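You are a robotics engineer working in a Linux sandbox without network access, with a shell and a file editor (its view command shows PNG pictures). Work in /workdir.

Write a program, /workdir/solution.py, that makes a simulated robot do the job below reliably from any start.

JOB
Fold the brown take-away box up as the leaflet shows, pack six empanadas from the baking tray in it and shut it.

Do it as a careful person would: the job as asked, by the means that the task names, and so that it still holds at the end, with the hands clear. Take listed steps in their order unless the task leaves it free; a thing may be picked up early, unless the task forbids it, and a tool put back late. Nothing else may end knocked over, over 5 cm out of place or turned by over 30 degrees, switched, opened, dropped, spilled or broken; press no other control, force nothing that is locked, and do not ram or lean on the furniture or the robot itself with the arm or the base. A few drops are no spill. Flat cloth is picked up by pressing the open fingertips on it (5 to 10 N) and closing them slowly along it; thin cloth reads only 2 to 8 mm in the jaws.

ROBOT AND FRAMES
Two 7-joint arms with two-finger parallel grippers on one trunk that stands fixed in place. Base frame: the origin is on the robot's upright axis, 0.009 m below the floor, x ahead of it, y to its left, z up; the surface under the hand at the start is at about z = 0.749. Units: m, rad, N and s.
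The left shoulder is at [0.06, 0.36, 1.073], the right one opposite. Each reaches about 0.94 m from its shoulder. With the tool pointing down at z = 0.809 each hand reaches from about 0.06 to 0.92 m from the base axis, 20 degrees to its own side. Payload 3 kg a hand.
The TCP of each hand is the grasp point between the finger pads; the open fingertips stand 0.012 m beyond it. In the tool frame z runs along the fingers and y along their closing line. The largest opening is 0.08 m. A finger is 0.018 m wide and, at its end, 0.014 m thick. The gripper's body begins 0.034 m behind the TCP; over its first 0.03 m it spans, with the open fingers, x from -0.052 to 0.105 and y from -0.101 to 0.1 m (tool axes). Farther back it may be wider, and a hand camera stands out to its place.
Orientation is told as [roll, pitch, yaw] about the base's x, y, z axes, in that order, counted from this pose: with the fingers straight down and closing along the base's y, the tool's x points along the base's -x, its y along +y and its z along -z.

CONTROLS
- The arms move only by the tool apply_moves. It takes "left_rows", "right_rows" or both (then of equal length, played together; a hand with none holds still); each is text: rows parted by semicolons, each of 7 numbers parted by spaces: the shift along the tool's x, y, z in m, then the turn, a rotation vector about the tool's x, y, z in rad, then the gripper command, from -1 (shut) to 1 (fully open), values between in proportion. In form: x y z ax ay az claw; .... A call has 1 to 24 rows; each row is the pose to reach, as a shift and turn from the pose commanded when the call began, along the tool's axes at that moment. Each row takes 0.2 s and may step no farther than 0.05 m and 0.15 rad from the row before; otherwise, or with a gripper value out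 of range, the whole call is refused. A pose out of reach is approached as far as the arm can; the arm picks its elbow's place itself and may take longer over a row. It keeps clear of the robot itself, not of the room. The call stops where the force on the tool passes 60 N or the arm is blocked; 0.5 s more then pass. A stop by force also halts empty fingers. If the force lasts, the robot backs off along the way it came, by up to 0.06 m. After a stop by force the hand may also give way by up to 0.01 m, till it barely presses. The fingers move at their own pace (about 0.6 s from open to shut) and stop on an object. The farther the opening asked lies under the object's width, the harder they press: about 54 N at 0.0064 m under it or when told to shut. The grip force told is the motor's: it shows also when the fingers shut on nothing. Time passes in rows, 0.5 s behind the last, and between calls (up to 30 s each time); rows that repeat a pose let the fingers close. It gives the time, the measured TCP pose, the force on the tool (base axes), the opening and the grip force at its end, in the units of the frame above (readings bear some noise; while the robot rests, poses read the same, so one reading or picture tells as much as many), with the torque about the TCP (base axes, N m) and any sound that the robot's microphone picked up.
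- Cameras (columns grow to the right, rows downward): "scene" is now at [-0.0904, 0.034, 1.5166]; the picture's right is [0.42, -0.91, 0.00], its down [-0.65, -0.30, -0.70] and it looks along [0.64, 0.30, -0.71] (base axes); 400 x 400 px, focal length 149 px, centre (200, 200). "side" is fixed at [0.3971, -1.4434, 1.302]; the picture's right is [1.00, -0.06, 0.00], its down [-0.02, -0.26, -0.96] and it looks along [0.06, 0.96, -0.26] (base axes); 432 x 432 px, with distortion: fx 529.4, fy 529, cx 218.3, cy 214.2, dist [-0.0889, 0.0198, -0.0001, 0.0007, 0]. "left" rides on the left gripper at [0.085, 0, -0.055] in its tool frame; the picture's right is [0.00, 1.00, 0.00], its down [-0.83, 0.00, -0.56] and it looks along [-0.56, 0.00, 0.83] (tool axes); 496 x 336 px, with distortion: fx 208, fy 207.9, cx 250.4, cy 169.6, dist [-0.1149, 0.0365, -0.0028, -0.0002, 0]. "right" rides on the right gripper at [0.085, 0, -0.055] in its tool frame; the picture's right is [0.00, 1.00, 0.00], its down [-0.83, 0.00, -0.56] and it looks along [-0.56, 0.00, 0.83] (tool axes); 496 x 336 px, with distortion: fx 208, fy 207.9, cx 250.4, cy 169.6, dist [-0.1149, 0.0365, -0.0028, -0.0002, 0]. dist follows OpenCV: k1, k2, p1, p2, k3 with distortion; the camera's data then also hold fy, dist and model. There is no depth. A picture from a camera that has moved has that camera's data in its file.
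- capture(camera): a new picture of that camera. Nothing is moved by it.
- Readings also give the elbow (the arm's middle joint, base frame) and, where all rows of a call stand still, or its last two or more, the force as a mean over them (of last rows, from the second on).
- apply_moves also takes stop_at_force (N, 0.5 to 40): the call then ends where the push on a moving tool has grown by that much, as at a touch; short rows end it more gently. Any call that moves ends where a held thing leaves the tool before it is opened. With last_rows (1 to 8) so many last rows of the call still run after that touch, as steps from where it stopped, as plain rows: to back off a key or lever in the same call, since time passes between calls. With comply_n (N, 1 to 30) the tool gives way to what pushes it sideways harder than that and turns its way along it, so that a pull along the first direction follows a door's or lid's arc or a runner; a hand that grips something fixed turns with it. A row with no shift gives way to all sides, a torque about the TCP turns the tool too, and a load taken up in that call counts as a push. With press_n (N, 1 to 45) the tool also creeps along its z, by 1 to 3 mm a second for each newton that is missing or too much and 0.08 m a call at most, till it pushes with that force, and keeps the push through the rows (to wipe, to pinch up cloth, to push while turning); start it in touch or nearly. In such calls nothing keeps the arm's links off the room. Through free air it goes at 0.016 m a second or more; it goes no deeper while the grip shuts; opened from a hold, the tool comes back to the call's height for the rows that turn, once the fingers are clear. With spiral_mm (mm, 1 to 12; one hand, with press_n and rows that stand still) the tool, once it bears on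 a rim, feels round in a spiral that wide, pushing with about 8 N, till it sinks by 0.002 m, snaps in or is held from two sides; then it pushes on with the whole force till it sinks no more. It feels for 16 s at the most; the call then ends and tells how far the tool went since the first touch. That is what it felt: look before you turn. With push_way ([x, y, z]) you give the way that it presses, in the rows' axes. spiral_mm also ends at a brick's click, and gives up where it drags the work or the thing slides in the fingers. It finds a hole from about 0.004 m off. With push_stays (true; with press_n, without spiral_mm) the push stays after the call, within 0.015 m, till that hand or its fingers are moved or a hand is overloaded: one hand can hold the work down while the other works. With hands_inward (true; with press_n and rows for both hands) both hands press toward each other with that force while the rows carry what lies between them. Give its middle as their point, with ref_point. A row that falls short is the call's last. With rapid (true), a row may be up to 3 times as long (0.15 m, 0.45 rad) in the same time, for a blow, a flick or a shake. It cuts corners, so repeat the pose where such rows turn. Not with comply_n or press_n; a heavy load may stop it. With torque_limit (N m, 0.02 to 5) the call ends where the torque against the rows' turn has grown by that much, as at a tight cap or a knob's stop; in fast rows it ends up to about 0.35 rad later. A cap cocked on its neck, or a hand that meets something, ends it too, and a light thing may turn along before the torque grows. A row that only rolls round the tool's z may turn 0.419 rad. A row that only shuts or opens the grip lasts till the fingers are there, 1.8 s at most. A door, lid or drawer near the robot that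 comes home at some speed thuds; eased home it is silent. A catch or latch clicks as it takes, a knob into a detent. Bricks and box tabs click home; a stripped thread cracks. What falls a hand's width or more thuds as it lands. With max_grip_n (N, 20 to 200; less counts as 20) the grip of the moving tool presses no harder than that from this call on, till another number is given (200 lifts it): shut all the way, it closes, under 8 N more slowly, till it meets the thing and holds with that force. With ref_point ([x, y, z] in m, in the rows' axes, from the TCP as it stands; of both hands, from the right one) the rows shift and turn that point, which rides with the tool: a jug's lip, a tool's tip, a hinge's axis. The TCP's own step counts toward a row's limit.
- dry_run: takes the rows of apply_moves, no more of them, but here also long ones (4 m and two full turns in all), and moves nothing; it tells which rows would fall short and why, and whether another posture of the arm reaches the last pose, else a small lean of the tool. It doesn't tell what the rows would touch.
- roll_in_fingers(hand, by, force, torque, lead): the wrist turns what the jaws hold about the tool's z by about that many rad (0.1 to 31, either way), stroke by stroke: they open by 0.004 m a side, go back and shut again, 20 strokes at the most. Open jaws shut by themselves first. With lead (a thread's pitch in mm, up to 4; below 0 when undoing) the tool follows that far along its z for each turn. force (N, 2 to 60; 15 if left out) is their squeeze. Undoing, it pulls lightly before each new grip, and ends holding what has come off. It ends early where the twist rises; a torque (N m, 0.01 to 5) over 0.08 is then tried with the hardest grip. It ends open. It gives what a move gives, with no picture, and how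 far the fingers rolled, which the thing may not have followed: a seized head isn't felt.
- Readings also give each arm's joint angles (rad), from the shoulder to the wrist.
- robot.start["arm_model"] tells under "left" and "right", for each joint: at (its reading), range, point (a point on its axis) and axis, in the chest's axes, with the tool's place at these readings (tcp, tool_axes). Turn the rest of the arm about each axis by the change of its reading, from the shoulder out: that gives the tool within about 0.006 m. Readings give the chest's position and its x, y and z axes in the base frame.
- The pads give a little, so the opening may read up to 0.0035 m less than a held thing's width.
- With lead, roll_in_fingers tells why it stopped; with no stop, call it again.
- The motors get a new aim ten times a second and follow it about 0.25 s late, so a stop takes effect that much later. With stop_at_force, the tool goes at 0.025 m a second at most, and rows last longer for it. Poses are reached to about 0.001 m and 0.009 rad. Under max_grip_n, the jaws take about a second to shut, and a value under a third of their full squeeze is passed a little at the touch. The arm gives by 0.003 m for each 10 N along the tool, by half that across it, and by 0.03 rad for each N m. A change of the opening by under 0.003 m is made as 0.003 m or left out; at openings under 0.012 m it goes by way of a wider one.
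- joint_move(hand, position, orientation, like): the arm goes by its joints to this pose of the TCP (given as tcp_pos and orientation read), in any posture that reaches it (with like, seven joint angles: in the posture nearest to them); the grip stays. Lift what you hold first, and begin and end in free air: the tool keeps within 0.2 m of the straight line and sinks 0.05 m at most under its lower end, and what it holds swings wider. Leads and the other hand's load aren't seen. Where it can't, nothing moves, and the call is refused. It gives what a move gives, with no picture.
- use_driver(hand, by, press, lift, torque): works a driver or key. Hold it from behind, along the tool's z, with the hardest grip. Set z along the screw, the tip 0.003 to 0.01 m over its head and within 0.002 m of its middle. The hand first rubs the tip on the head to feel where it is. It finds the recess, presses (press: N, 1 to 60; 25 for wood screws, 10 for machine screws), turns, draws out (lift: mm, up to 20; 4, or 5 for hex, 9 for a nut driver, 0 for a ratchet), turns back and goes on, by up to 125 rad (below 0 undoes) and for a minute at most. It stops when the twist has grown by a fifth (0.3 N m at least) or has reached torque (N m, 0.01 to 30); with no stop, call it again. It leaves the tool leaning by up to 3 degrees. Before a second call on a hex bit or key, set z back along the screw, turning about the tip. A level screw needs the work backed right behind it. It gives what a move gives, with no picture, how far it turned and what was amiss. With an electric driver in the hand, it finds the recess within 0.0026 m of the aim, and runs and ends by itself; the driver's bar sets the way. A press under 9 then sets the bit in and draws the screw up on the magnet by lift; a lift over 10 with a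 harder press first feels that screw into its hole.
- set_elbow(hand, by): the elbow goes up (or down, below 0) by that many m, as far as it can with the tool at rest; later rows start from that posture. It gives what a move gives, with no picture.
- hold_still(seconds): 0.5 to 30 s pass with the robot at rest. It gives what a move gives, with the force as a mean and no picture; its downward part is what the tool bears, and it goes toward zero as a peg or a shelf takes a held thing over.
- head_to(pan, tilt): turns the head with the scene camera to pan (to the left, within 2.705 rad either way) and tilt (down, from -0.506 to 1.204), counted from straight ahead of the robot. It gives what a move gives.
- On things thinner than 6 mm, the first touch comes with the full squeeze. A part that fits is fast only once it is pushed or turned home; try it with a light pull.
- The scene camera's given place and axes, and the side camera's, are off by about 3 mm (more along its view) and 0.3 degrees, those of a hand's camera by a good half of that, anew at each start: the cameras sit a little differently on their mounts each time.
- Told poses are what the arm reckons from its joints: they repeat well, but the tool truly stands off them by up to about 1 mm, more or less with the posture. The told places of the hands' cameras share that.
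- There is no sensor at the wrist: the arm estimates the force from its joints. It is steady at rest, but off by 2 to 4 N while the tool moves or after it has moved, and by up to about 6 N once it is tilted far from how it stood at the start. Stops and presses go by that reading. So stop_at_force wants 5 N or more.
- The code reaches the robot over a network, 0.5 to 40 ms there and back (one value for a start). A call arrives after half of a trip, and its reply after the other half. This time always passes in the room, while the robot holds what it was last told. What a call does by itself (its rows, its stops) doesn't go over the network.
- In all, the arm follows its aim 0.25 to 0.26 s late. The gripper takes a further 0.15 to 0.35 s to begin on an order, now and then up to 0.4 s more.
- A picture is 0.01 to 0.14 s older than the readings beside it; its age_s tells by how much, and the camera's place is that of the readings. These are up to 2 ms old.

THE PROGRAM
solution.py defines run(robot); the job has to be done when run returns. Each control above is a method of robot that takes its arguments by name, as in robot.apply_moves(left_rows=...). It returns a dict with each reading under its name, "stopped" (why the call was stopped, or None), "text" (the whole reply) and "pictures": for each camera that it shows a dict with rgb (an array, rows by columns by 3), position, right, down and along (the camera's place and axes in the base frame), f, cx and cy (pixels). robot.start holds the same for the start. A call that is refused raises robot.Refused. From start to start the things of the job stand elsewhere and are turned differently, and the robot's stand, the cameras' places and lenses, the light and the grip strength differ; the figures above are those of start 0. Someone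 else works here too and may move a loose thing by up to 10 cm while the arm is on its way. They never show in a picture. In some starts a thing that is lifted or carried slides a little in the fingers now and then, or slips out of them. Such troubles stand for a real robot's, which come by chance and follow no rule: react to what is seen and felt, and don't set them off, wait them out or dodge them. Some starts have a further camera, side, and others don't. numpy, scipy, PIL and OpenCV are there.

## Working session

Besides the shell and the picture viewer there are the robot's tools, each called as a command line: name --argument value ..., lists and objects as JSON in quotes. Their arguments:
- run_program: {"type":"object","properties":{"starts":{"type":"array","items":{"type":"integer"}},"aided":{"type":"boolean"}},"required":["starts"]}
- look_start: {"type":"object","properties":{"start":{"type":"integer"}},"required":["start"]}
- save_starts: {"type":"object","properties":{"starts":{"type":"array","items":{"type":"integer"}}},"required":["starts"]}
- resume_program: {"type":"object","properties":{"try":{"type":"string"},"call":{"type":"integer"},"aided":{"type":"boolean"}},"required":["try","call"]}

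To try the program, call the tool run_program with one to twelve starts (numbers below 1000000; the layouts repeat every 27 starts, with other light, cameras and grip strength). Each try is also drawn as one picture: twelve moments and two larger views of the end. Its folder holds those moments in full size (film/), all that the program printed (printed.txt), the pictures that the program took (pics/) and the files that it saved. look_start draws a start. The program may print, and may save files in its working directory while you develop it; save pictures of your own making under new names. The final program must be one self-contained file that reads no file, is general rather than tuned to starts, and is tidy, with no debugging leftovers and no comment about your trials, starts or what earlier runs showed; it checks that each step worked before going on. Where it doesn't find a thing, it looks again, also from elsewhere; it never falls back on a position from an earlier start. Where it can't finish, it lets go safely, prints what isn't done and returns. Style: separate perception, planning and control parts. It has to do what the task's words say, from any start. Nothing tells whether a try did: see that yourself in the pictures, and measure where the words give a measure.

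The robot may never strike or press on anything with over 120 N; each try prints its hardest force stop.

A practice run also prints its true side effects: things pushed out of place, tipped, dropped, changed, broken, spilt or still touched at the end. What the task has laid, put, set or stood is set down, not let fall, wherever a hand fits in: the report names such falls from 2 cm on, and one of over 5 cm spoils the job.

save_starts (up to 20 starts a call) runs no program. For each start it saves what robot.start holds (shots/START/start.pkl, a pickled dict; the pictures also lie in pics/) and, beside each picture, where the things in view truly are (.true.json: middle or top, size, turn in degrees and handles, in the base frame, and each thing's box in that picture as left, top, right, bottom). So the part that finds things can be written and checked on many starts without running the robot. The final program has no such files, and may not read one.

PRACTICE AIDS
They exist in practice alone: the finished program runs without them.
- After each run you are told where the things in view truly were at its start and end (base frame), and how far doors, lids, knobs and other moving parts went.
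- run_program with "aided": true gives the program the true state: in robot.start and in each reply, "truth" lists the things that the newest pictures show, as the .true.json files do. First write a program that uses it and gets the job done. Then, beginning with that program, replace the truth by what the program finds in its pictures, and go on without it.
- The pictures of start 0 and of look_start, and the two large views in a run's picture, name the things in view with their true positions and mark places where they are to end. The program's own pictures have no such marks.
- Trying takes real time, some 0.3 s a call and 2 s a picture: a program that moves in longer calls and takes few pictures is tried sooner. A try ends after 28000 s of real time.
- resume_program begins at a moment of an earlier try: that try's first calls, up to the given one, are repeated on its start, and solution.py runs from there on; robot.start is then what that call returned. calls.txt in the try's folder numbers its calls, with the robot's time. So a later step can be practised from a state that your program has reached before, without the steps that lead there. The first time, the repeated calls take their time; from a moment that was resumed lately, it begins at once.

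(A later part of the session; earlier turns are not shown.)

View /workdir/v/ov_side0.png

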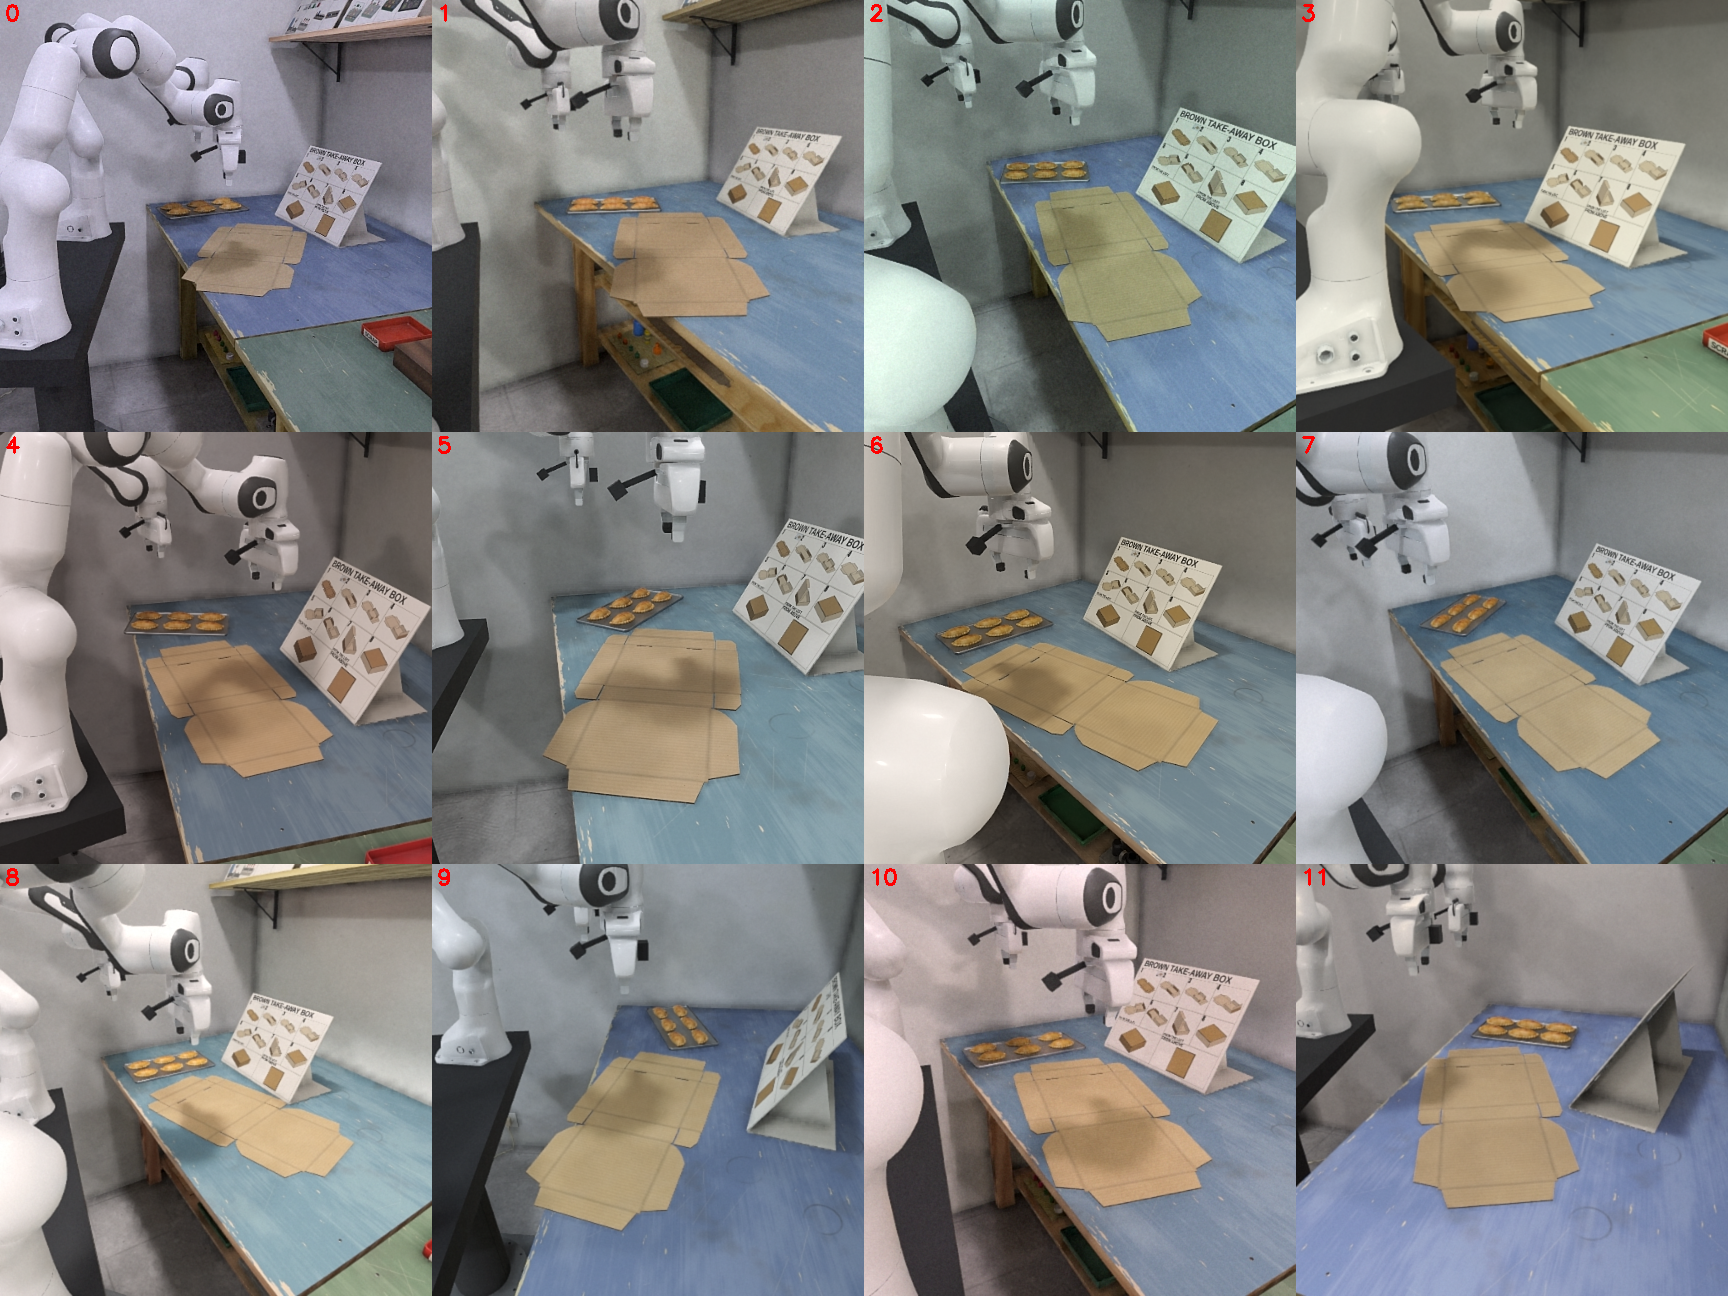

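View /workdir/v/ov_right0.png

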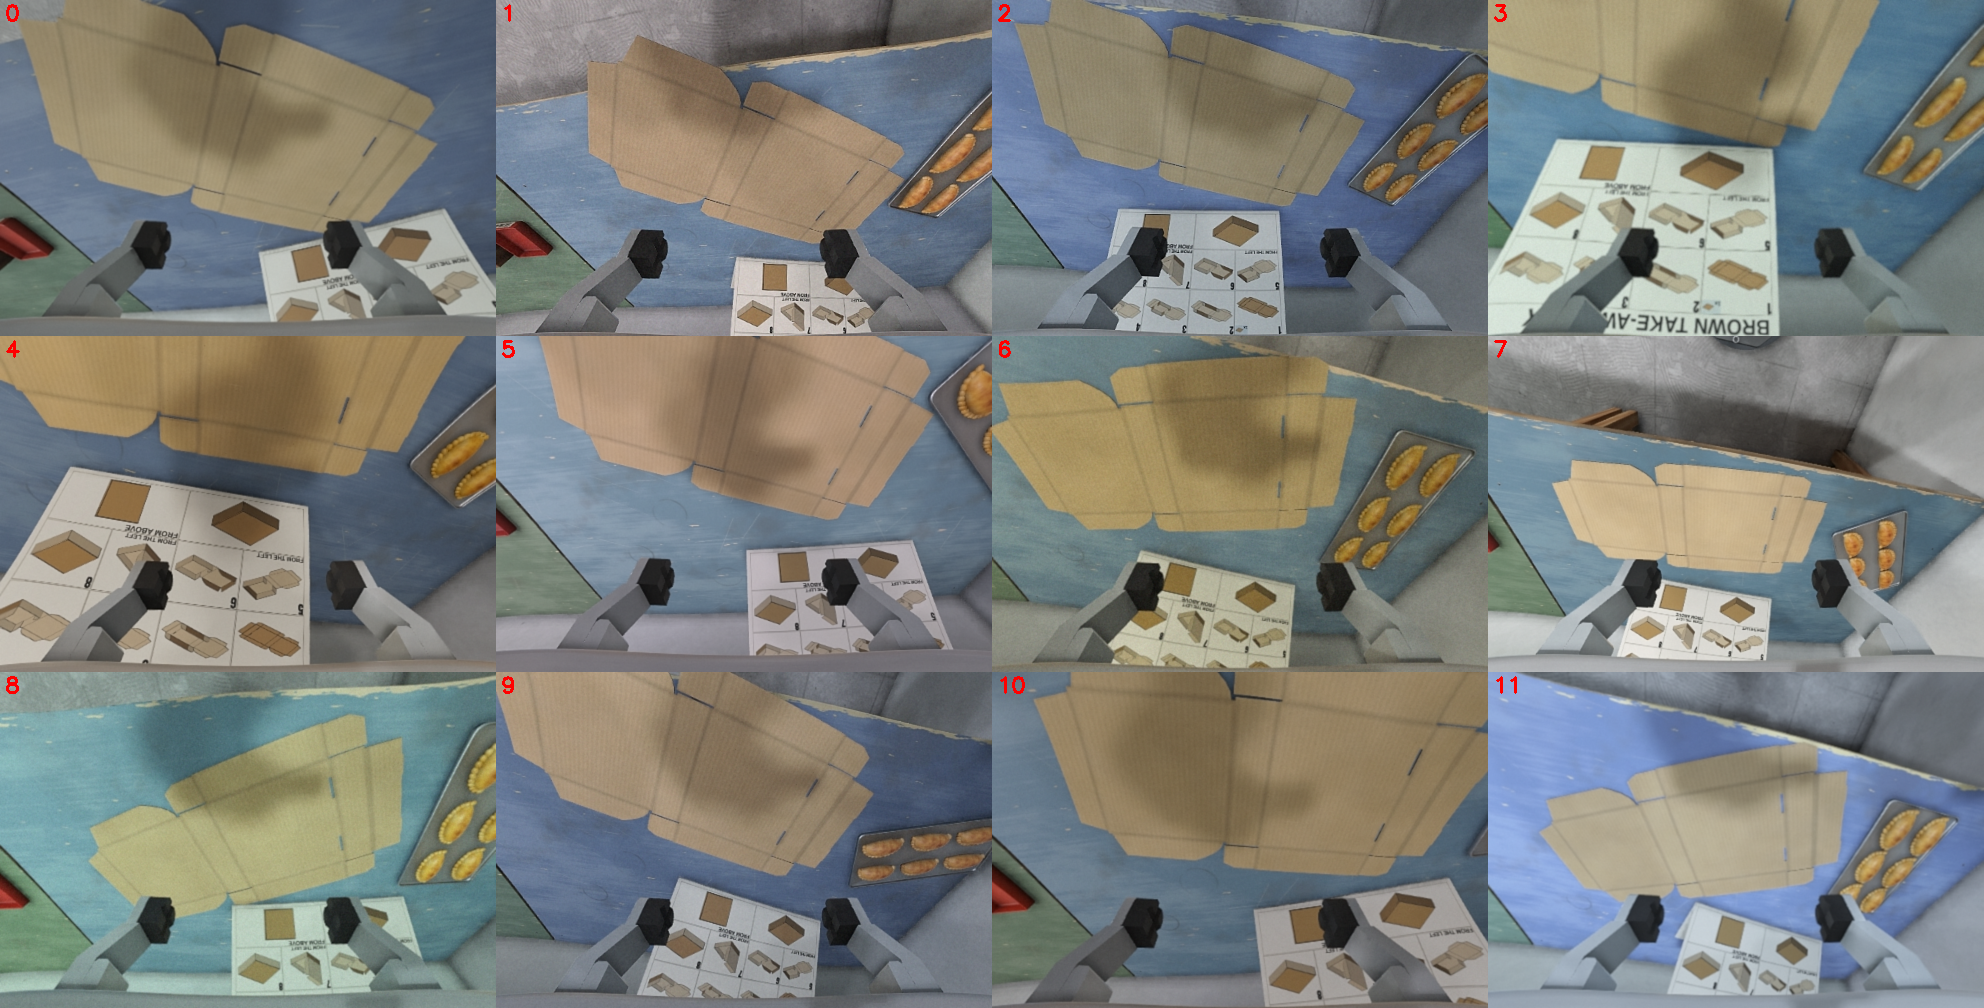

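View /workdir/v/ov_scene0.png

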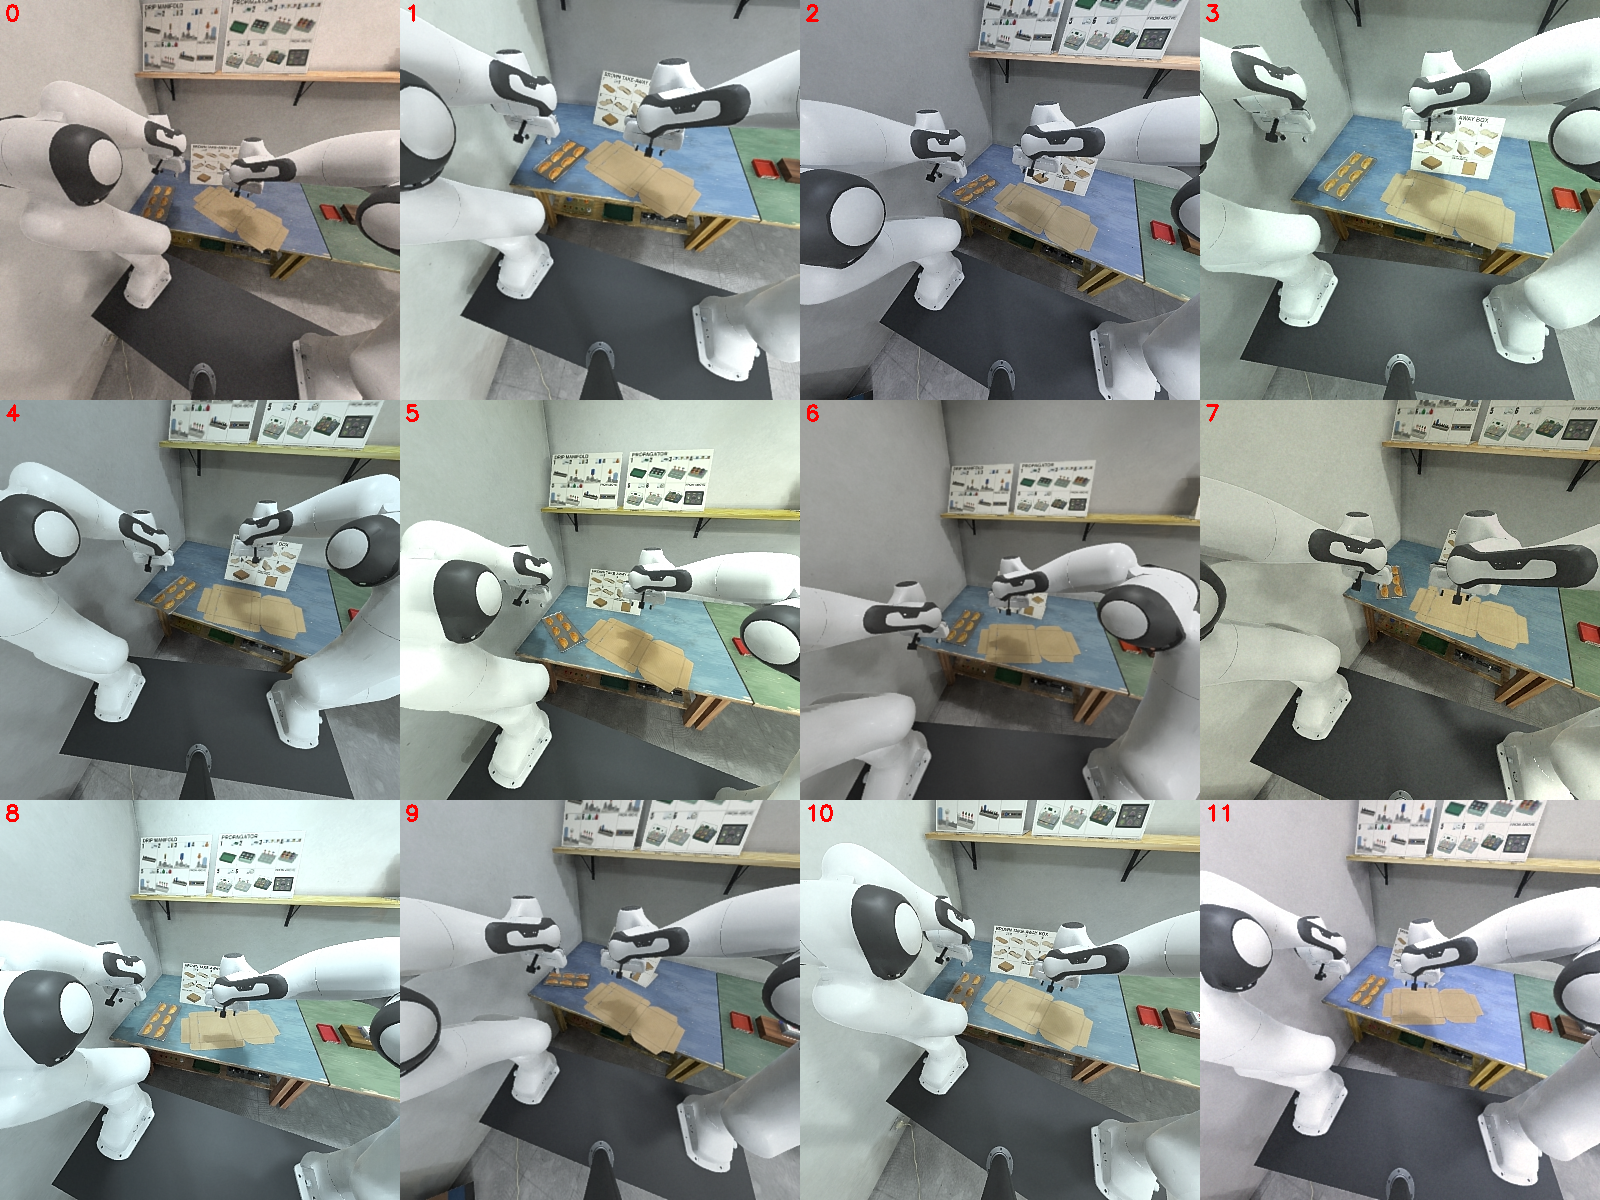

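```bash
cd /workdir; python3 - <<'E'
import json,glob
names={}
for s in range(27):
    for f in glob.glob(f'shots/{s}/pics/*.true.json'):
        for t in json.load(open(f))['things']:
            names.setdefault(t['name'],[]).append((s,t))
import numpy as np
for n,l in names.items():
    print(n,len(l), l[0])
E
python3 -c "import scipy, cv2, PIL, numpy; print(scipy.__version__, cv2.__version__, numpy.__version__)"; python3 -c "import mujoco" ; python3 -c "import matplotlib"; which gcc g++ cc
```

```text
brown take-away box 108 (0, {'name': 'brown take-away box', 'centre': [0.619, 0.177, 0.751], 'size': [0.212, 0.211, 0.002], 'yaw': 163.0, 'tilt': 0, 'foot_top_z': [0.749, 0.752], 'box': [216, 232, 291, 257]})
empanada 648 (0, {'name': 'empanada', 'centre': [0.58, 0.619, 0.766], 'size': [0.094, 0.047, 0.025], 'yaw': -163.0, 'tilt': 0, 'foot_top_z': [0.753, 0.778], 'box': [219, 202, 242, 210]})
brown take-away box inside 108 (0, {'name': 'brown take-away box inside', 'top': [0.618, 0.176, 0.752], 'size': [0.186, 0.176], 'yaw': 163.0})
brown take-away box right back ear 80 (0, {'name': 'brown take-away box right back ear', 'centre': [0.454, 0.09, 0.751], 'handles': [[0.451, 0.068, 0.751]], 'moves': 'turns', 'axis': [-0.96, 0.29, 0.0], 'pivot': [0.461, 0.118, 0.751], 'now': 0.0, 'shut_open': [90.0, 0.0], 'box': [197, 250, 215, 258]})
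brown take-away box back wall 100 (0, {'name': 'brown take-away box back wall', 'centre': [0.58, 0.051, 0.751], 'moves': 'turns', 'axis': [-0.96, 0.29, 0.0], 'pivot': [0.588, 0.076, 0.751], 'now': -0.0, 'shut_open': [90.0, 0.0], 'box': [212, 252, 284, 263]})
brown take-away box right side 96 (0, {'name': 'brown take-away box right side', 'centre': [0.492, 0.216, 0.751], 'moves': 'turns', 'axis': [0.29, 0.96, 0.0], 'pivot': [0.517, 0.208, 0.751], 'now': 0.0, 'shut_open': [90.0, 0.0], 'box': [200, 231, 230, 252]})
brown take-away box right lid wing 44 (0, {'name': 'brown take-away box right lid wing', 'centre': [0.424, -0.039, 0.751], 'handles': [[0.405, -0.046, 0.751]], 'moves': 'turns', 'axis': [0.29, 0.96, 0.0], 'pivot': [0.445, -0.041, 0.751], 'now': 0.0, 'shut_open': [90.0, 0.0], 'box': [182, 258, 212, 283]})
brown take-away box lid 48 (0, {'name': 'brown take-away box lid', 'centre': [0.543, -0.071, 0.751], 'moves': 'turns', 'axis': [-0.96, 0.29, 0.0], 'pivot': [0.572, 0.026, 0.751], 'now': 0.0, 'shut_open': [90.0, 0.0], 'box': [194, 258, 281, 291]})
brown take-away box left back ear 48 (0, {'name': 'brown take-away box left back ear', 'centre': [0.707, 0.013, 0.751], 'handles': [[0.69, -0.005, 0.751]], 'moves': 'turns', 'axis': [-0.96, 0.29, 0.0], 'pivot': [0.716, 0.04, 0.751], 'now': 0.0, 'shut_open': [90.0, 0.0], 'box': [283, 257, 301, 265]})
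brown take-away box left side 64 (0, {'name': 'brown take-away box left side', 'centre': [0.745, 0.138, 0.751], 'moves': 'turns', 'axis': [-0.29, -0.96, 0.0], 'pivot': [0.72, 0.146, 0.751], 'now': 0.0, 'shut_open': [90.0, 0.0], 'box': [284, 236, 307, 258]})
baking tray 76 (0, {'name': 'baking tray', 'centre': [0.461, 0.621, 0.754], 'size': [0.185, 0.344, 0.009], 'yaw': -71.0, 'tilt': 0, 'foot_top_z': [0.749, 0.758], 'box': [155, 199, 249, 220]})
brown take-away box right front ear 68 (1, {'name': 'brown take-away box right front ear', 'centre': [0.59, 0.291, 0.751], 'handles': [[0.603, 0.31, 0.751]], 'moves': 'turns', 'axis': [0.92, -0.38, 0.0], 'pivot': [0.578, 0.264, 0.751], 'now': -0.0, 'shut_open': [90.0, 0.0], 'box': [188, 218, 205, 223]})
brown take-away box lid flap 4 (1, {'name': 'brown take-away box lid flap', 'centre': [0.515, -0.236, 0.751], 'handles': [[0.509, -0.249, 0.751]], 'moves': 'turns', 'axis': [-0.92, 0.38, 0.0], 'pivot': [0.523, -0.215, 0.751], 'now': 0.0, 'shut_open': [90.0, 0.0], 'box': [205, 302, 315, 318]})
brown take-away box front wall 76 (2, {'name': 'brown take-away box front wall', 'centre': [0.635, 0.23, 0.738], 'moves': 'turns', 'axis': [0.96, -0.28, 0.0], 'pivot': [0.627, 0.204, 0.738], 'now': -0.0, 'shut_open': [90.0, 0.0], 'box': [186, 194, 256, 209]})
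brown take-away box wall top 56 (2, {'name': 'brown take-away box wall top', 'centre': [0.643, 0.258, 0.738], 'moves': 'turns', 'axis': [0.96, -0.28, 0.0], 'pivot': [0.642, 0.255, 0.738], 'now': -0.0, 'shut_open': [90.0, 0.0], 'box': [186, 193, 250, 200]})
brown take-away box left front ear 28 (3, {'name': 'brown take-away box left front ear', 'centre': [0.657, 0.039, 0.744], 'handles': [[0.653, 0.064, 0.744]], 'moves': 'turns', 'axis': [0.96, -0.27, 0.0], 'pivot': [0.65, 0.011, 0.744], 'now': -0.0, 'shut_open': [90.0, 0.0], 'box': [211, 222, 234, 229]})
box leaflet 12 (3, {'name': 'box leaflet', 'centre': [0.771, -0.163, 0.875], 'size': [0.42, 0.193, 0.265], 'yaw': -93.0, 'tilt': 0, 'foot_top_z': [0.742, 1.008], 'box': [228, 126, 391, 269]})
brown take-away box inner wall 48 (3, {'name': 'brown take-away box inner wall', 'centre': [0.546, 0.131, 0.744], 'handles': [[0.55, 0.148, 0.744]], 'moves': 'turns', 'axis': [0.96, -0.27, 0.0], 'pivot': [0.539, 0.106, 0.744], 'now': 0.0, 'shut_open': [90.0, 0.0], 'box': [133, 218, 208, 231]})
brown take-away box left lid wing 16 (5, {'name': 'brown take-away box left lid wing', 'centre': [0.656, -0.171, 0.743], 'handles': [[0.668, -0.187, 0.743]], 'moves': 'turns', 'axis': [-0.28, -0.96, 0.0], 'pivot': [0.637, -0.162, 0.743], 'now': 0.0, 'shut_open': [90.0, 0.0], 'box': [276, 276, 308, 348]})
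1.16.1 4.12.0 2.3.5Traceback (most recent call last):
  File "<string>", line 1, in <module>
    import matplotlib
ModuleNotFoundError: No module named 'matplotlib'
which: no gcc in (/usr/local/sbin:/usr/local/bin:/usr/sbin:/usr/bin:/sbin:/bin)
which: no g++ in (/usr/local/sbin:/usr/local/bin:/usr/sbin:/usr/bin:/sbin:/bin)
which: no cc in (/usr/local/sbin:/usr/local/bin:/usr/sbin:/usr/bin:/sbin:/bin)
```

View /workdir/v/ov_scene1.png

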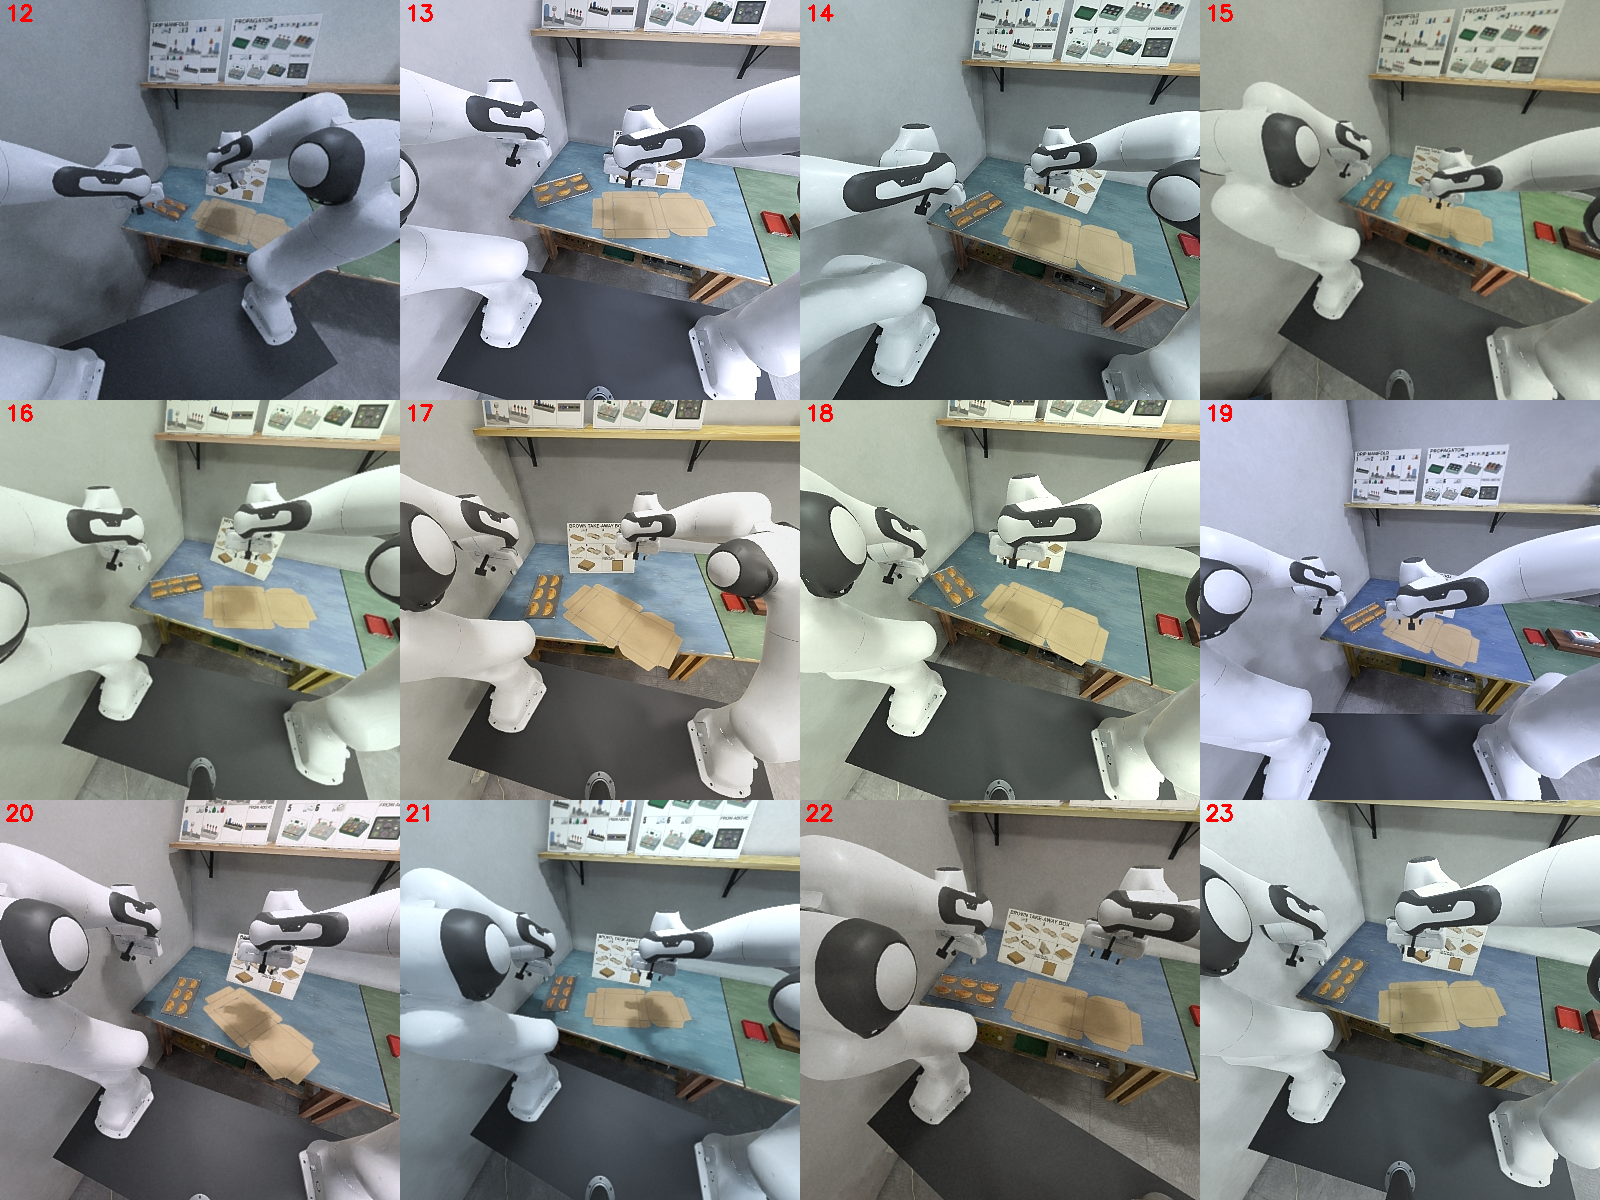

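```bash
cd /workdir; python3 -c "import mujoco; print(mujoco.__version__)"; python3 - <<'E'
import importlib.metadata as m
print(sorted((d.metadata['Name'],d.version) for d in m.distributions()))
E
python3 - <<'E'
import json,glob
import numpy as np
acc={}
for s in range(27):
    T=json.load(open(f'shots/{s}/pics/000_scene.true.json'))['things']
    b=T[0] if T[0]['name']=='brown take-away box' else [t for t in T if t['name']=='brown take-away box'][0]
    a=np.radians(b['yaw']+180)
    R=np.array([[np.cos(a),-np.sin(a),0],[np.sin(a),np.cos(a),0],[0,0,1]])
    c=np.array(b['centre'])
    for t in T:
        if 'pivot' in t:
            acc.setdefault(t['name'],[]).append(np.r_[R.T@(np.array(t['centre'])-c),R.T@(np.array(t['pivot'])-c),R.T@np.array(t['axis']),R.T@(np.array(t.get('handles',[t['centre']])[0])-c),t['shut_open']])
np.set_printoptions(precision=4,suppress=True,linewidth=200)
for n,l in acc.items():
    l=np.array(l);print(n[20:].ljust(18),len(l),l.mean(0), l.std(0)[:2])
E
```

```text
3.10.0
[('PyOpenGL', '3.1.10'), ('absl-py', '2.2.2'), ('etils', '1.12.0'), ('fsspec', '2024.12.0'), ('glfw', '2.10.0'), ('importlib_resources', '6.4.4'), ('mujoco', '3.10.0'), ('numpy', '2.3.5'), ('opencv-python-headless', '4.12.0.88'), ('pillow', '12.3.0'), ('scipy', '1.16.1'), ('typing_extensions', '4.15.0'), ('zipp', '3.21.0')]
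right back ear     20 [-0.1324 -0.1314  0.     -0.1333 -0.1027  0.     -0.9998  0.0003  0.     -0.1283 -0.1533  0.     90.      0.    ] [0.0008 0.0008]
back wall          25 [-0.0002 -0.132   0.     -0.0002 -0.1057  0.     -0.9996  0.0008  0.     -0.0002 -0.132   0.     90.      0.    ] [0.0006 0.0003]
right side         24 [-0.1327  0.0002  0.     -0.1063  0.0002  0.      0.0008  0.9994  0.     -0.1327  0.0002  0.     90.      0.    ] [0.0004 0.0008]
right lid wing     11 [-0.1236 -0.2631  0.     -0.1027 -0.2596  0.     -0.0007  0.9992  0.     -0.1394 -0.2755  0.     90.      0.    ] [0.0015 0.0007]
lid                12 [-0.0001 -0.2594  0.     -0.0001 -0.1581  0.     -0.9997 -0.0006  0.     -0.0001 -0.2594  0.     90.      0.    ] [0.0014 0.0003]
left back ear      12 [ 0.1321 -0.1316  0.      0.133  -0.103   0.     -1.0003  0.0016  0.      0.1213 -0.1538  0.     90.      0.    ] [0.0008 0.0007]
left side          16 [ 0.1324 -0.0004  0.      0.1061 -0.0004  0.     -0.0022 -0.9991  0.      0.1324 -0.0004  0.     90.      0.    ] [0.0003 0.0005]
right front ear    17 [-0.1323  0.1322  0.     -0.1329  0.1029  0.      0.9991 -0.0006  0.     -0.1278  0.1549  0.     90.      0.    ] [0.0007 0.0008]
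lid flap           1 [ 0.003  -0.3833  0.      0.0022 -0.3608  0.     -0.9953 -0.0097  0.      0.0026 -0.3976  0.     90.      0.    ] [0. 0.]
front wall         19 [ 0.0001  0.1321  0.      0.0002  0.1056  0.      0.9992 -0.0016  0.      0.0001  0.1321  0.     90.      0.    ] [0.0007 0.0005]
wall top           14 [ 0.0002  0.1614  0.      0.0002  0.1584  0.      0.9992 -0.0017  0.      0.0002  0.1614  0.     90.      0.    ] [0.0008 0.0005]
left front ear     7 [ 0.1326  0.1316  0.      0.1331  0.1023  0.      0.9983 -0.0022  0.      0.1221  0.1543  0.     90.      0.    ] [0.0006 0.0005]
inner wall         12 [ 0.0001  0.1899  0.      0.0001  0.164   0.      0.9983 -0.0005  0.      0.0002  0.2078  0.     90.      0.    ] [0.0007 0.0004]
left lid wing      4 [ 0.123  -0.2631  0.      0.1022 -0.2598  0.     -0.0005 -1.0006  0.      0.1391 -0.2754  0.     90.      0.    ] [0.0015 0.0008]
```

```bash
cd /workdir; mkdir -p src; cat > src/base.py <<'E'
import numpy as np, cv2, pickle, time
from scipy.spatial.transform import Rotation as Rot, Slerp
R0 = np.diag([-1.0, 1.0, -1.0])
def ori2R(o): return Rot.from_euler('xyz', o).as_matrix() @ R0
def R2ori(R): return Rot.from_matrix(R @ R0).as_euler('xyz')
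def rz(a): return Rot.from_rotvec([0,0,a]).as_matrix()
def ry(a): return Rot.from_rotvec([0,a,0]).as_matrix()
def rx(a): return Rot.from_rotvec([a,0,0]).as_matrix()
class Bot:
    def __init__(s, robot):
        s.r=robot; s.last=robot.start; s.cmd={}; s.grip={}
        for h in ('left','right'):
            s.sync(h); s.grip[h]=min(1,s.last[h+'_width']/0.04-1)
    def meas(s,h): return np.array(s.last[h+'_tcp_pos']), ori2R(s.last[h+'_orientation'])
    def sync(s,h): s.cmd[h]=s.meas(h)
    def go(s,h,p,R=None,g=None,step=0.04,**kw):
        p0,Ra=s.cmd[h]
        if R is None: R=Ra
        if g is None: g=s.grip[h]
        p=np.array(p,float)
        rv=Rot.from_matrix(Ra.T@R).as_rotvec()
        n=max(1,int(np.ceil(max(np.linalg.norm(p-p0)/step,np.linalg.norm(rv)/0.14))))
        poses=[(p0+(p-p0)*k/n,Ra@Rot.from_rotvec(rv*k/n).as_matrix()) for k in range(1,n+1)]
        for i in range(0,n,24):
            a,A=s.cmd[h]
            rows=';'.join(' '.join('%.5f'%v for v in [*(A.T@(q-a)),*Rot.from_matrix(A.T@Q).as_rotvec(),g]) for q,Q in poses[i:i+24])
            s.last=s.r.apply_moves(**{h+'_rows':rows},**kw)
            s.cmd[h]=poses[i:i+24][-1]; s.grip[h]=g
            if s.last['stopped']:
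                print('stopped',s.last['stopped']); s.sync(h); break
        return s.last
E
cat src/base.py > solution.py; cat >> solution.py <<'E'
def run(robot):
    b=Bot(robot); pics=[]
    c=np.array([0.771,-0.163,0.875]); Z=rz(np.radians(-3))
    R=Z@ry(-0.36)@R0
    n=Z@np.array([-0.82,0,0.57]); up=Z@np.array([0.57,0,0.82]); side=Z@np.array([0,1,0])
    first=True
    for d,u,v in [(0.25,0.04,0),(0.16,0.1,0.12),(0.16,0.1,0),(0.16,0.1,-0.12),(0.16,0.03,-0.12),(0.16,0.03,0),(0.16,0.03,0.12),(0.17,-0.05,0.08),(0.17,-0.05,-0.08)]:
        cam=c+n*d+up*u+side*v
        p=cam-R@np.array([0.085,0,-0.055])
        r=b.go('right',p,R)
        if first: print(r['text']); print(r.keys(), r['pictures'].keys()); first=False
        r=robot.capture(camera='right'); pics.append(r['pictures']['right'])
    print(r['text'], r.keys())
    print(r.get('truth'))
    pickle.dump(pics,open('leaf.pkl','wb'))
    print([a for a in dir(robot) if not a.startswith('_')])
E
```

```text
(no output)
```

run_program --starts '[3]' --aided true

```text
start 3: the program ran to its end; ended at 12 s after 18 calls; force stops 0; side effects: none; picture: runs/003_start3/film.png
truly, at the start (base frame, m): brown take-away box middle [0.494, -0.052, 0.744], turned 164.0 degrees; empanada middle [0.623, 0.419, 0.758], turned -17.0 degrees; brown take-away box inside top [0.494, -0.053, 0.745], turned 164.0 degrees; empanada middle [0.726, 0.382, 0.758], turned -22.0 degrees; empanada middle [0.519, 0.455, 0.758], turned -21.0 degrees; empanada middle [0.7, 0.308, 0.758], turned -15.0 degrees; empanada middle [0.493, 0.381, 0.758], turned -16.0 degrees; empanada middle [0.596, 0.345, 0.758], turned -24.0 degrees; brown take-away box left side middle [0.622, -0.088, 0.744], turned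 to 0.0 degrees (shut 90.0, open 0.0); brown take-away box left front ear middle [0.657, 0.039, 0.744], turned to -0.0 degrees (shut 90.0, open 0.0); brown take-away box front wall middle [0.53, 0.075, 0.744], turned to -0.0 degrees (shut 90.0, open 0.0); box leaflet middle [0.771, -0.163, 0.875], turned -93.0 degrees; brown take-away box wall top middle [0.538, 0.103, 0.744], turned to -0.0 degrees (shut 90.0, open 0.0); brown take-away box inner wall middle [0.546, 0.131, 0.744], turned to 0.0 degrees (shut 90.0, open 0.0); baking tray middle [0.61, 0.382, 0.747], turned 71.0 degrees; brown take-away box left back ear middle [0.586, -0.214, 0.744], turned to 0.0 degrees (shut 90.0, open 0.0)
truly, at the end (base frame, m): brown take-away box middle [0.494, -0.052, 0.744], turned 164.0 degrees; empanada middle [0.623, 0.419, 0.758], turned -17.0 degrees; brown take-away box inside top [0.494, -0.053, 0.745], turned 164.0 degrees; empanada middle [0.726, 0.382, 0.758], turned -22.0 degrees; empanada middle [0.519, 0.455, 0.758], turned -21.0 degrees; empanada middle [0.7, 0.308, 0.758], turned -15.0 degrees; empanada middle [0.493, 0.381, 0.758], turned -16.0 degrees; empanada middle [0.596, 0.345, 0.758], turned -24.0 degrees; box leaflet middle [0.771, -0.163, 0.875], turned -93.0 degrees; brown take-away box left back ear middle [0.586, -0.214, 0.744], turned to 0.0 degrees (shut 90.0, open 0.0); brown take-away box left side middle [0.622, -0.088, 0.744], turned to 0.0 degrees (shut 90.0, open 0.0); brown take-away box left lid wing middle [0.541, -0.339, 0.744], turned to 0.0 degrees (shut 90.0, open 0.0); brown take-away box back wall middle [0.458, -0.179, 0.744], turned to -0.0 degrees (shut 90.0, open 0.0); brown take-away box lid middle [0.423, -0.302, 0.744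], turned to 0.0 degrees (shut 90.0, open 0.0); brown take-away box left front ear middle [0.657, 0.039, 0.744], turned to -0.0 degrees (shut 90.0, open 0.0); baking tray middle [0.61, 0.382, 0.747], turned 71.0 degrees
truly, parts that move: brown take-away box left side turns from 90 (shut) to 0 (open) degrees: 0 at the start, 0 to 0 on the way, 0 at the end; brown take-away box left front ear turns from 90 (shut) to 0 (open) degrees: -0 at the start, -0 to -0 on the way, -0 at the end; brown take-away box front wall turns from 90 (shut) to 0 (open) degrees: -0 at the start, -0 to -0 on the way, -0 at the end; brown take-away box wall top turns from 90 (shut) to 0 (open) degrees: -0 at the start, -0 to -0 on the way, -0 at the end; brown take-away box inner wall turns from 90 (shut) to 0 (open) degrees: 0 at the start, 0 to 0 on the way, 0 at the end; brown take-away box left back ear turns from 90 (shut) to 0 (open) degrees: 0 at the start, 0 to 0 on the way, 0 at the end; brown take-away box back wall turns from 90 (shut) to 0 (open) degrees: -0 at the start, -0 to -0 on the way, -0 at the end; brown take-away box left lid wing turns from 90 (shut) to 0 (open) degrees: 0 at the start, 0 to 0 on the way, 0 at the end
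0.419, 0.758], 'size': [0.092, 0.046, 0.022], 'yaw': -17.0, 'tilt': 0, 'foot_top_z': [0.746, 0.769]}, {'name': 'brown take-away box inside', 'top': [0.494, -0.053, 0.745], 'size': [0.186, 0.176], 'yaw': 164.0}, {'name': 'empanada', 'centre': [0.726, 0.382, 0.758], 'size': [0.092, 0.046, 0.022], 'yaw': -22.0, 'tilt': 0, 'foot_top_z': [0.746, 0.769]}, {'name': 'empanada', 'centre': [0.519, 0.455, 0.758], 'size': [0.092, 0.046, 0.022], 'yaw': -21.0, 'tilt': 0, 'foot_top_z': [0.746, 0.769]}, {'name': 'empanada', 'centre': [0.7, 0.308, 0.758], 'size': [0.092, 0.046, 0.022], 'yaw': -15.0, 'tilt': 0, 'foot_top_z': [0.746, 0.769]}, {'name': 'empanada', 'centre': [0.493, 0.381, 0.758], 'size': [0.092, 0.046, 0.022], 'yaw': -16.0, 'tilt': 0, 'foot_top_z': [0.746, 0.769]}, {'name': 'empanada', 'centre': [0.596, 0.345, 0.758], 'size': [0.092, 0.046, 0.022], 'yaw': -24.0, 'tilt': 0, 'foot_top_z': [0.746, 0.769]}, {'name': 'box leaflet', 'centre': [0.771, -0.163, 0.875], 'size': [0.42, 0.193, 0.265], 'yaw': -93.0, 'tilt': 0, 'foot_top_z': [0.742, 1.008]}, {'name': 'brown take-away box left back ear', 'centre': [0.586, -0.214, 0.744], 'handles': [[0.57, -0.233, 0.744]], 'moves': 'turns', 'axis': [-0.96, 0.27, 0.0], 'pivot': [0.594, -0.187, 0.744], 'now': 0.0, 'shut_open': [90.0, 0.0]}, {'name': 'brown take-away box left side', 'centre': [0.622, -0.088, 0.744], 'moves': 'turns', 'axis': [-0.27, -0.96, 0.0], 'pivot': [0.596, -0.081, 0.744], 'now': 0.0, 'shut_open': [90.0, 0.0]}, {'name': 'brown take-away box left lid wing', 'centre': [0.541, -0.339, 0.744], 'handles': [[0.553, -0.355, 0.744]], 'moves': 'turns', 'axis': [-0.27, -0.96, 0.0], 'pivot': [0.522, -0.33, 0.744], 'now': 0.0, 'shut_open': [90.0, 0.0]}, {'name': 'brown take-away box back wall', 'centre': [0.458, -0.179, 0.744], 'moves':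 'turns', 'axis': [-0.96, 0.27, 0.0], 'pivot': [0.465, -0.154, 0.744], 'now': -0.0, 'shut_open': [90.0, 0.0]}, {'name': 'brown take-away box lid', 'centre': [0.423, -0.302, 0.744], 'moves': 'turns', 'axis': [-0.96, 0.27, 0.0], 'pivot': [0.451, -0.204, 0.744], 'now': 0.0, 'shut_open': [90.0, 0.0]}, {'name': 'brown take-away box left front ear', 'centre': [0.657, 0.039, 0.744], 'handles': [[0.653, 0.064, 0.744]], 'moves': 'turns', 'axis': [0.96, -0.27, 0.0], 'pivot': [0.65, 0.011, 0.744], 'now': -0.0, 'shut_open': [90.0, 0.0]}, {'name': 'baking tray', 'centre': [0.61, 0.382, 0.747], 'size': [0.172, 0.34, 0.009], 'yaw': 71.0, 'tilt': 0, 'foot_top_z': [0.742, 0.751]}]
['Refused', 'start']
```

```bash
cd /workdir; ls -R runs | head -80; cat runs/003_start3/calls.txt | cut -c1-250; head -c 2500 runs/003_start3/printed.txt
```

```text
runs:
003_start3

runs/003_start3:
calls.txt
film
film.png
leaf.pkl
pics
printed.txt
solution.py

runs/003_start3/film:
00_0s.png
01_0s.png
02_5s.png
03_5s.png
04_5s.png
05_5s.png
06_12s.png
07_12s.png
08_12s.png
09_12s.png
10_12s.png
11_12s.png

runs/003_start3/pics:
000_left.json
000_left.png
000_right.json
000_right.png
000_scene.json
000_scene.png
000_side.json
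000_side.png
002_right.json
002_right.png
004_right.json
004_right.png
006_right.json
006_right.png
009_right.json
009_right.png
011_right.json
011_right.png
013_right.json
013_right.png
015_right.json
015_right.png
017_right.json
017_right.png
020_right.json
020_right.png
1 1.6 s apply_moves
2 1.6 s capture
3 3.1 s apply_moves
4 3.1 s capture
5 4.3 s apply_moves
6 4.3 s capture
7 5.5 s apply_moves
8 5.5 s capture
9 6.4 s apply_moves
10 6.5 s capture
11 7.6 s apply_moves
12 7.6 s capture
13 9.0 s apply_moves
14 9.0 s capture
15 10.2 s apply_moves
16 10.2 s capture
17 11.5 s apply_moves
18 11.6 s capture
time: 1.6
left_tcp_pos: [0.4793, 0.4945, 1.058]
left_orientation: [0.0, 0.0, 0.0]
left_wrist_force: [-1.3, -1.0, -1.7]
left_moment: [0.08, -0.12, -0.04]
left_width: 0.08
left_grip_force: 0.1
left_joint angles: [-0.344, -0.307, 0.033, 2.438, 0.012, 1.011, -0.319]
left_elbow: [0.0452, 0.3519, 1.3989]
right_tcp_pos: [0.6877, -0.1588, 1.0298]
right_orientation: [-0.002, -0.356, -0.049]
right_wrist_force: [2.6, 2.2, 0.8]
right_moment: [-0.28, 0.34, -0.08]
right_width: 0.08
right_grip_force: 0.0
right_joint angles: [0.38, 0.232, -0.058, 1.981, -0.206, 0.606, 0.527]
right_elbow: [0.2041, -0.3079, 1.3618]
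right joints allow a turn about the tool's z of: [1.571, -4.363]
chest position: [-0.0002, 0.0, 1.0731]
chest axes: [[1.0, 0.0, 0.0002], [0.0, 1.0, -0.0001], [-0.0002, 0.0001, 1.0]]
head pan, tilt: [0.133, 0.932]
dict_keys(['stopped', 'text', 'time', 'left_tcp_pos', 'left_orientation', 'left_wrist_force', 'left_moment', 'left_width', 'left_grip_force', 'left_joint angles', 'left_elbow', 'right_tcp_pos', 'right_orientation', 'right_wrist_force', 'right_moment', 'right_width', 'right_grip_force', 'right_joint angles', 'right_elbow', "right joints allow a turn about the tool's z of", 'chest position', 'chest axes', 'head pan, tilt', 'truth', 'pictures']) dict_keys([])
taken dict_keys(['stopped', 'text', 'taken', 'truth', 'pictures'])
[{'name': 'brown take-away box', 'centre': [0.494, -0.052, 0.744], 'size': [0.212, 0.211, 0.002], 'yaw': 164.0, 'tilt': 0, 'foot_top_z': [0.742, 0.745]}, {'name': 'empanada', 'centre': [0.623, 0.419, 0.758], 'size': [0.092, 0.046, 0.022], 'yaw': -17.0, 'tilt': 0, 'foot_top_z': [0.746, 0.769]}, {'name': 'brown take-away box inside', 'top': [0.494, -0.053, 0.745], 'size': [0.186, 0.176], 'yaw': 164.0}, {'name': 'empanada', 'centre': [0.726, 0.382, 0.758], 'size': [0.092, 0.046, 0.022], 'yaw': -22.0, 'tilt': 0, 'foot_top_z': [0.746, 0.769]}, {'name': 'empanada', 'centre': [0.519, 0.455, 0.758], 'size': [0.092, 0.046, 0.022], 'yaw': -21.0, 'tilt': 0, 'foot_top_z': [0.746, 0.769]}, {'name': 'empanada', 'centre': [0.7, 0.308, 0.758], 'size': [0.092, 0.046, 0.022], 'yaw': -15.0, 'tilt': 0, 'foot_top_z': [0.746, 0.769]}, {'name': 'empanada', 'centre': [0.493, 0.381, 0.758], 'size': [0.092, 0.046, 0.022], 'yaw': -16.0, 'tilt': 0, 'foot_top_z': [0.746, 0.769]}, {'name': 'empanada', 'centre': [0.596, 0.345, 0.758], 'size': [0.092, 0.046, 0.022], 'yaw': -24.0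, 'tilt': 0, 'foot_top_z': [0.746, 0.769]}, {'name': 'box leaflet', 'centre': [0.771, -0.16
```

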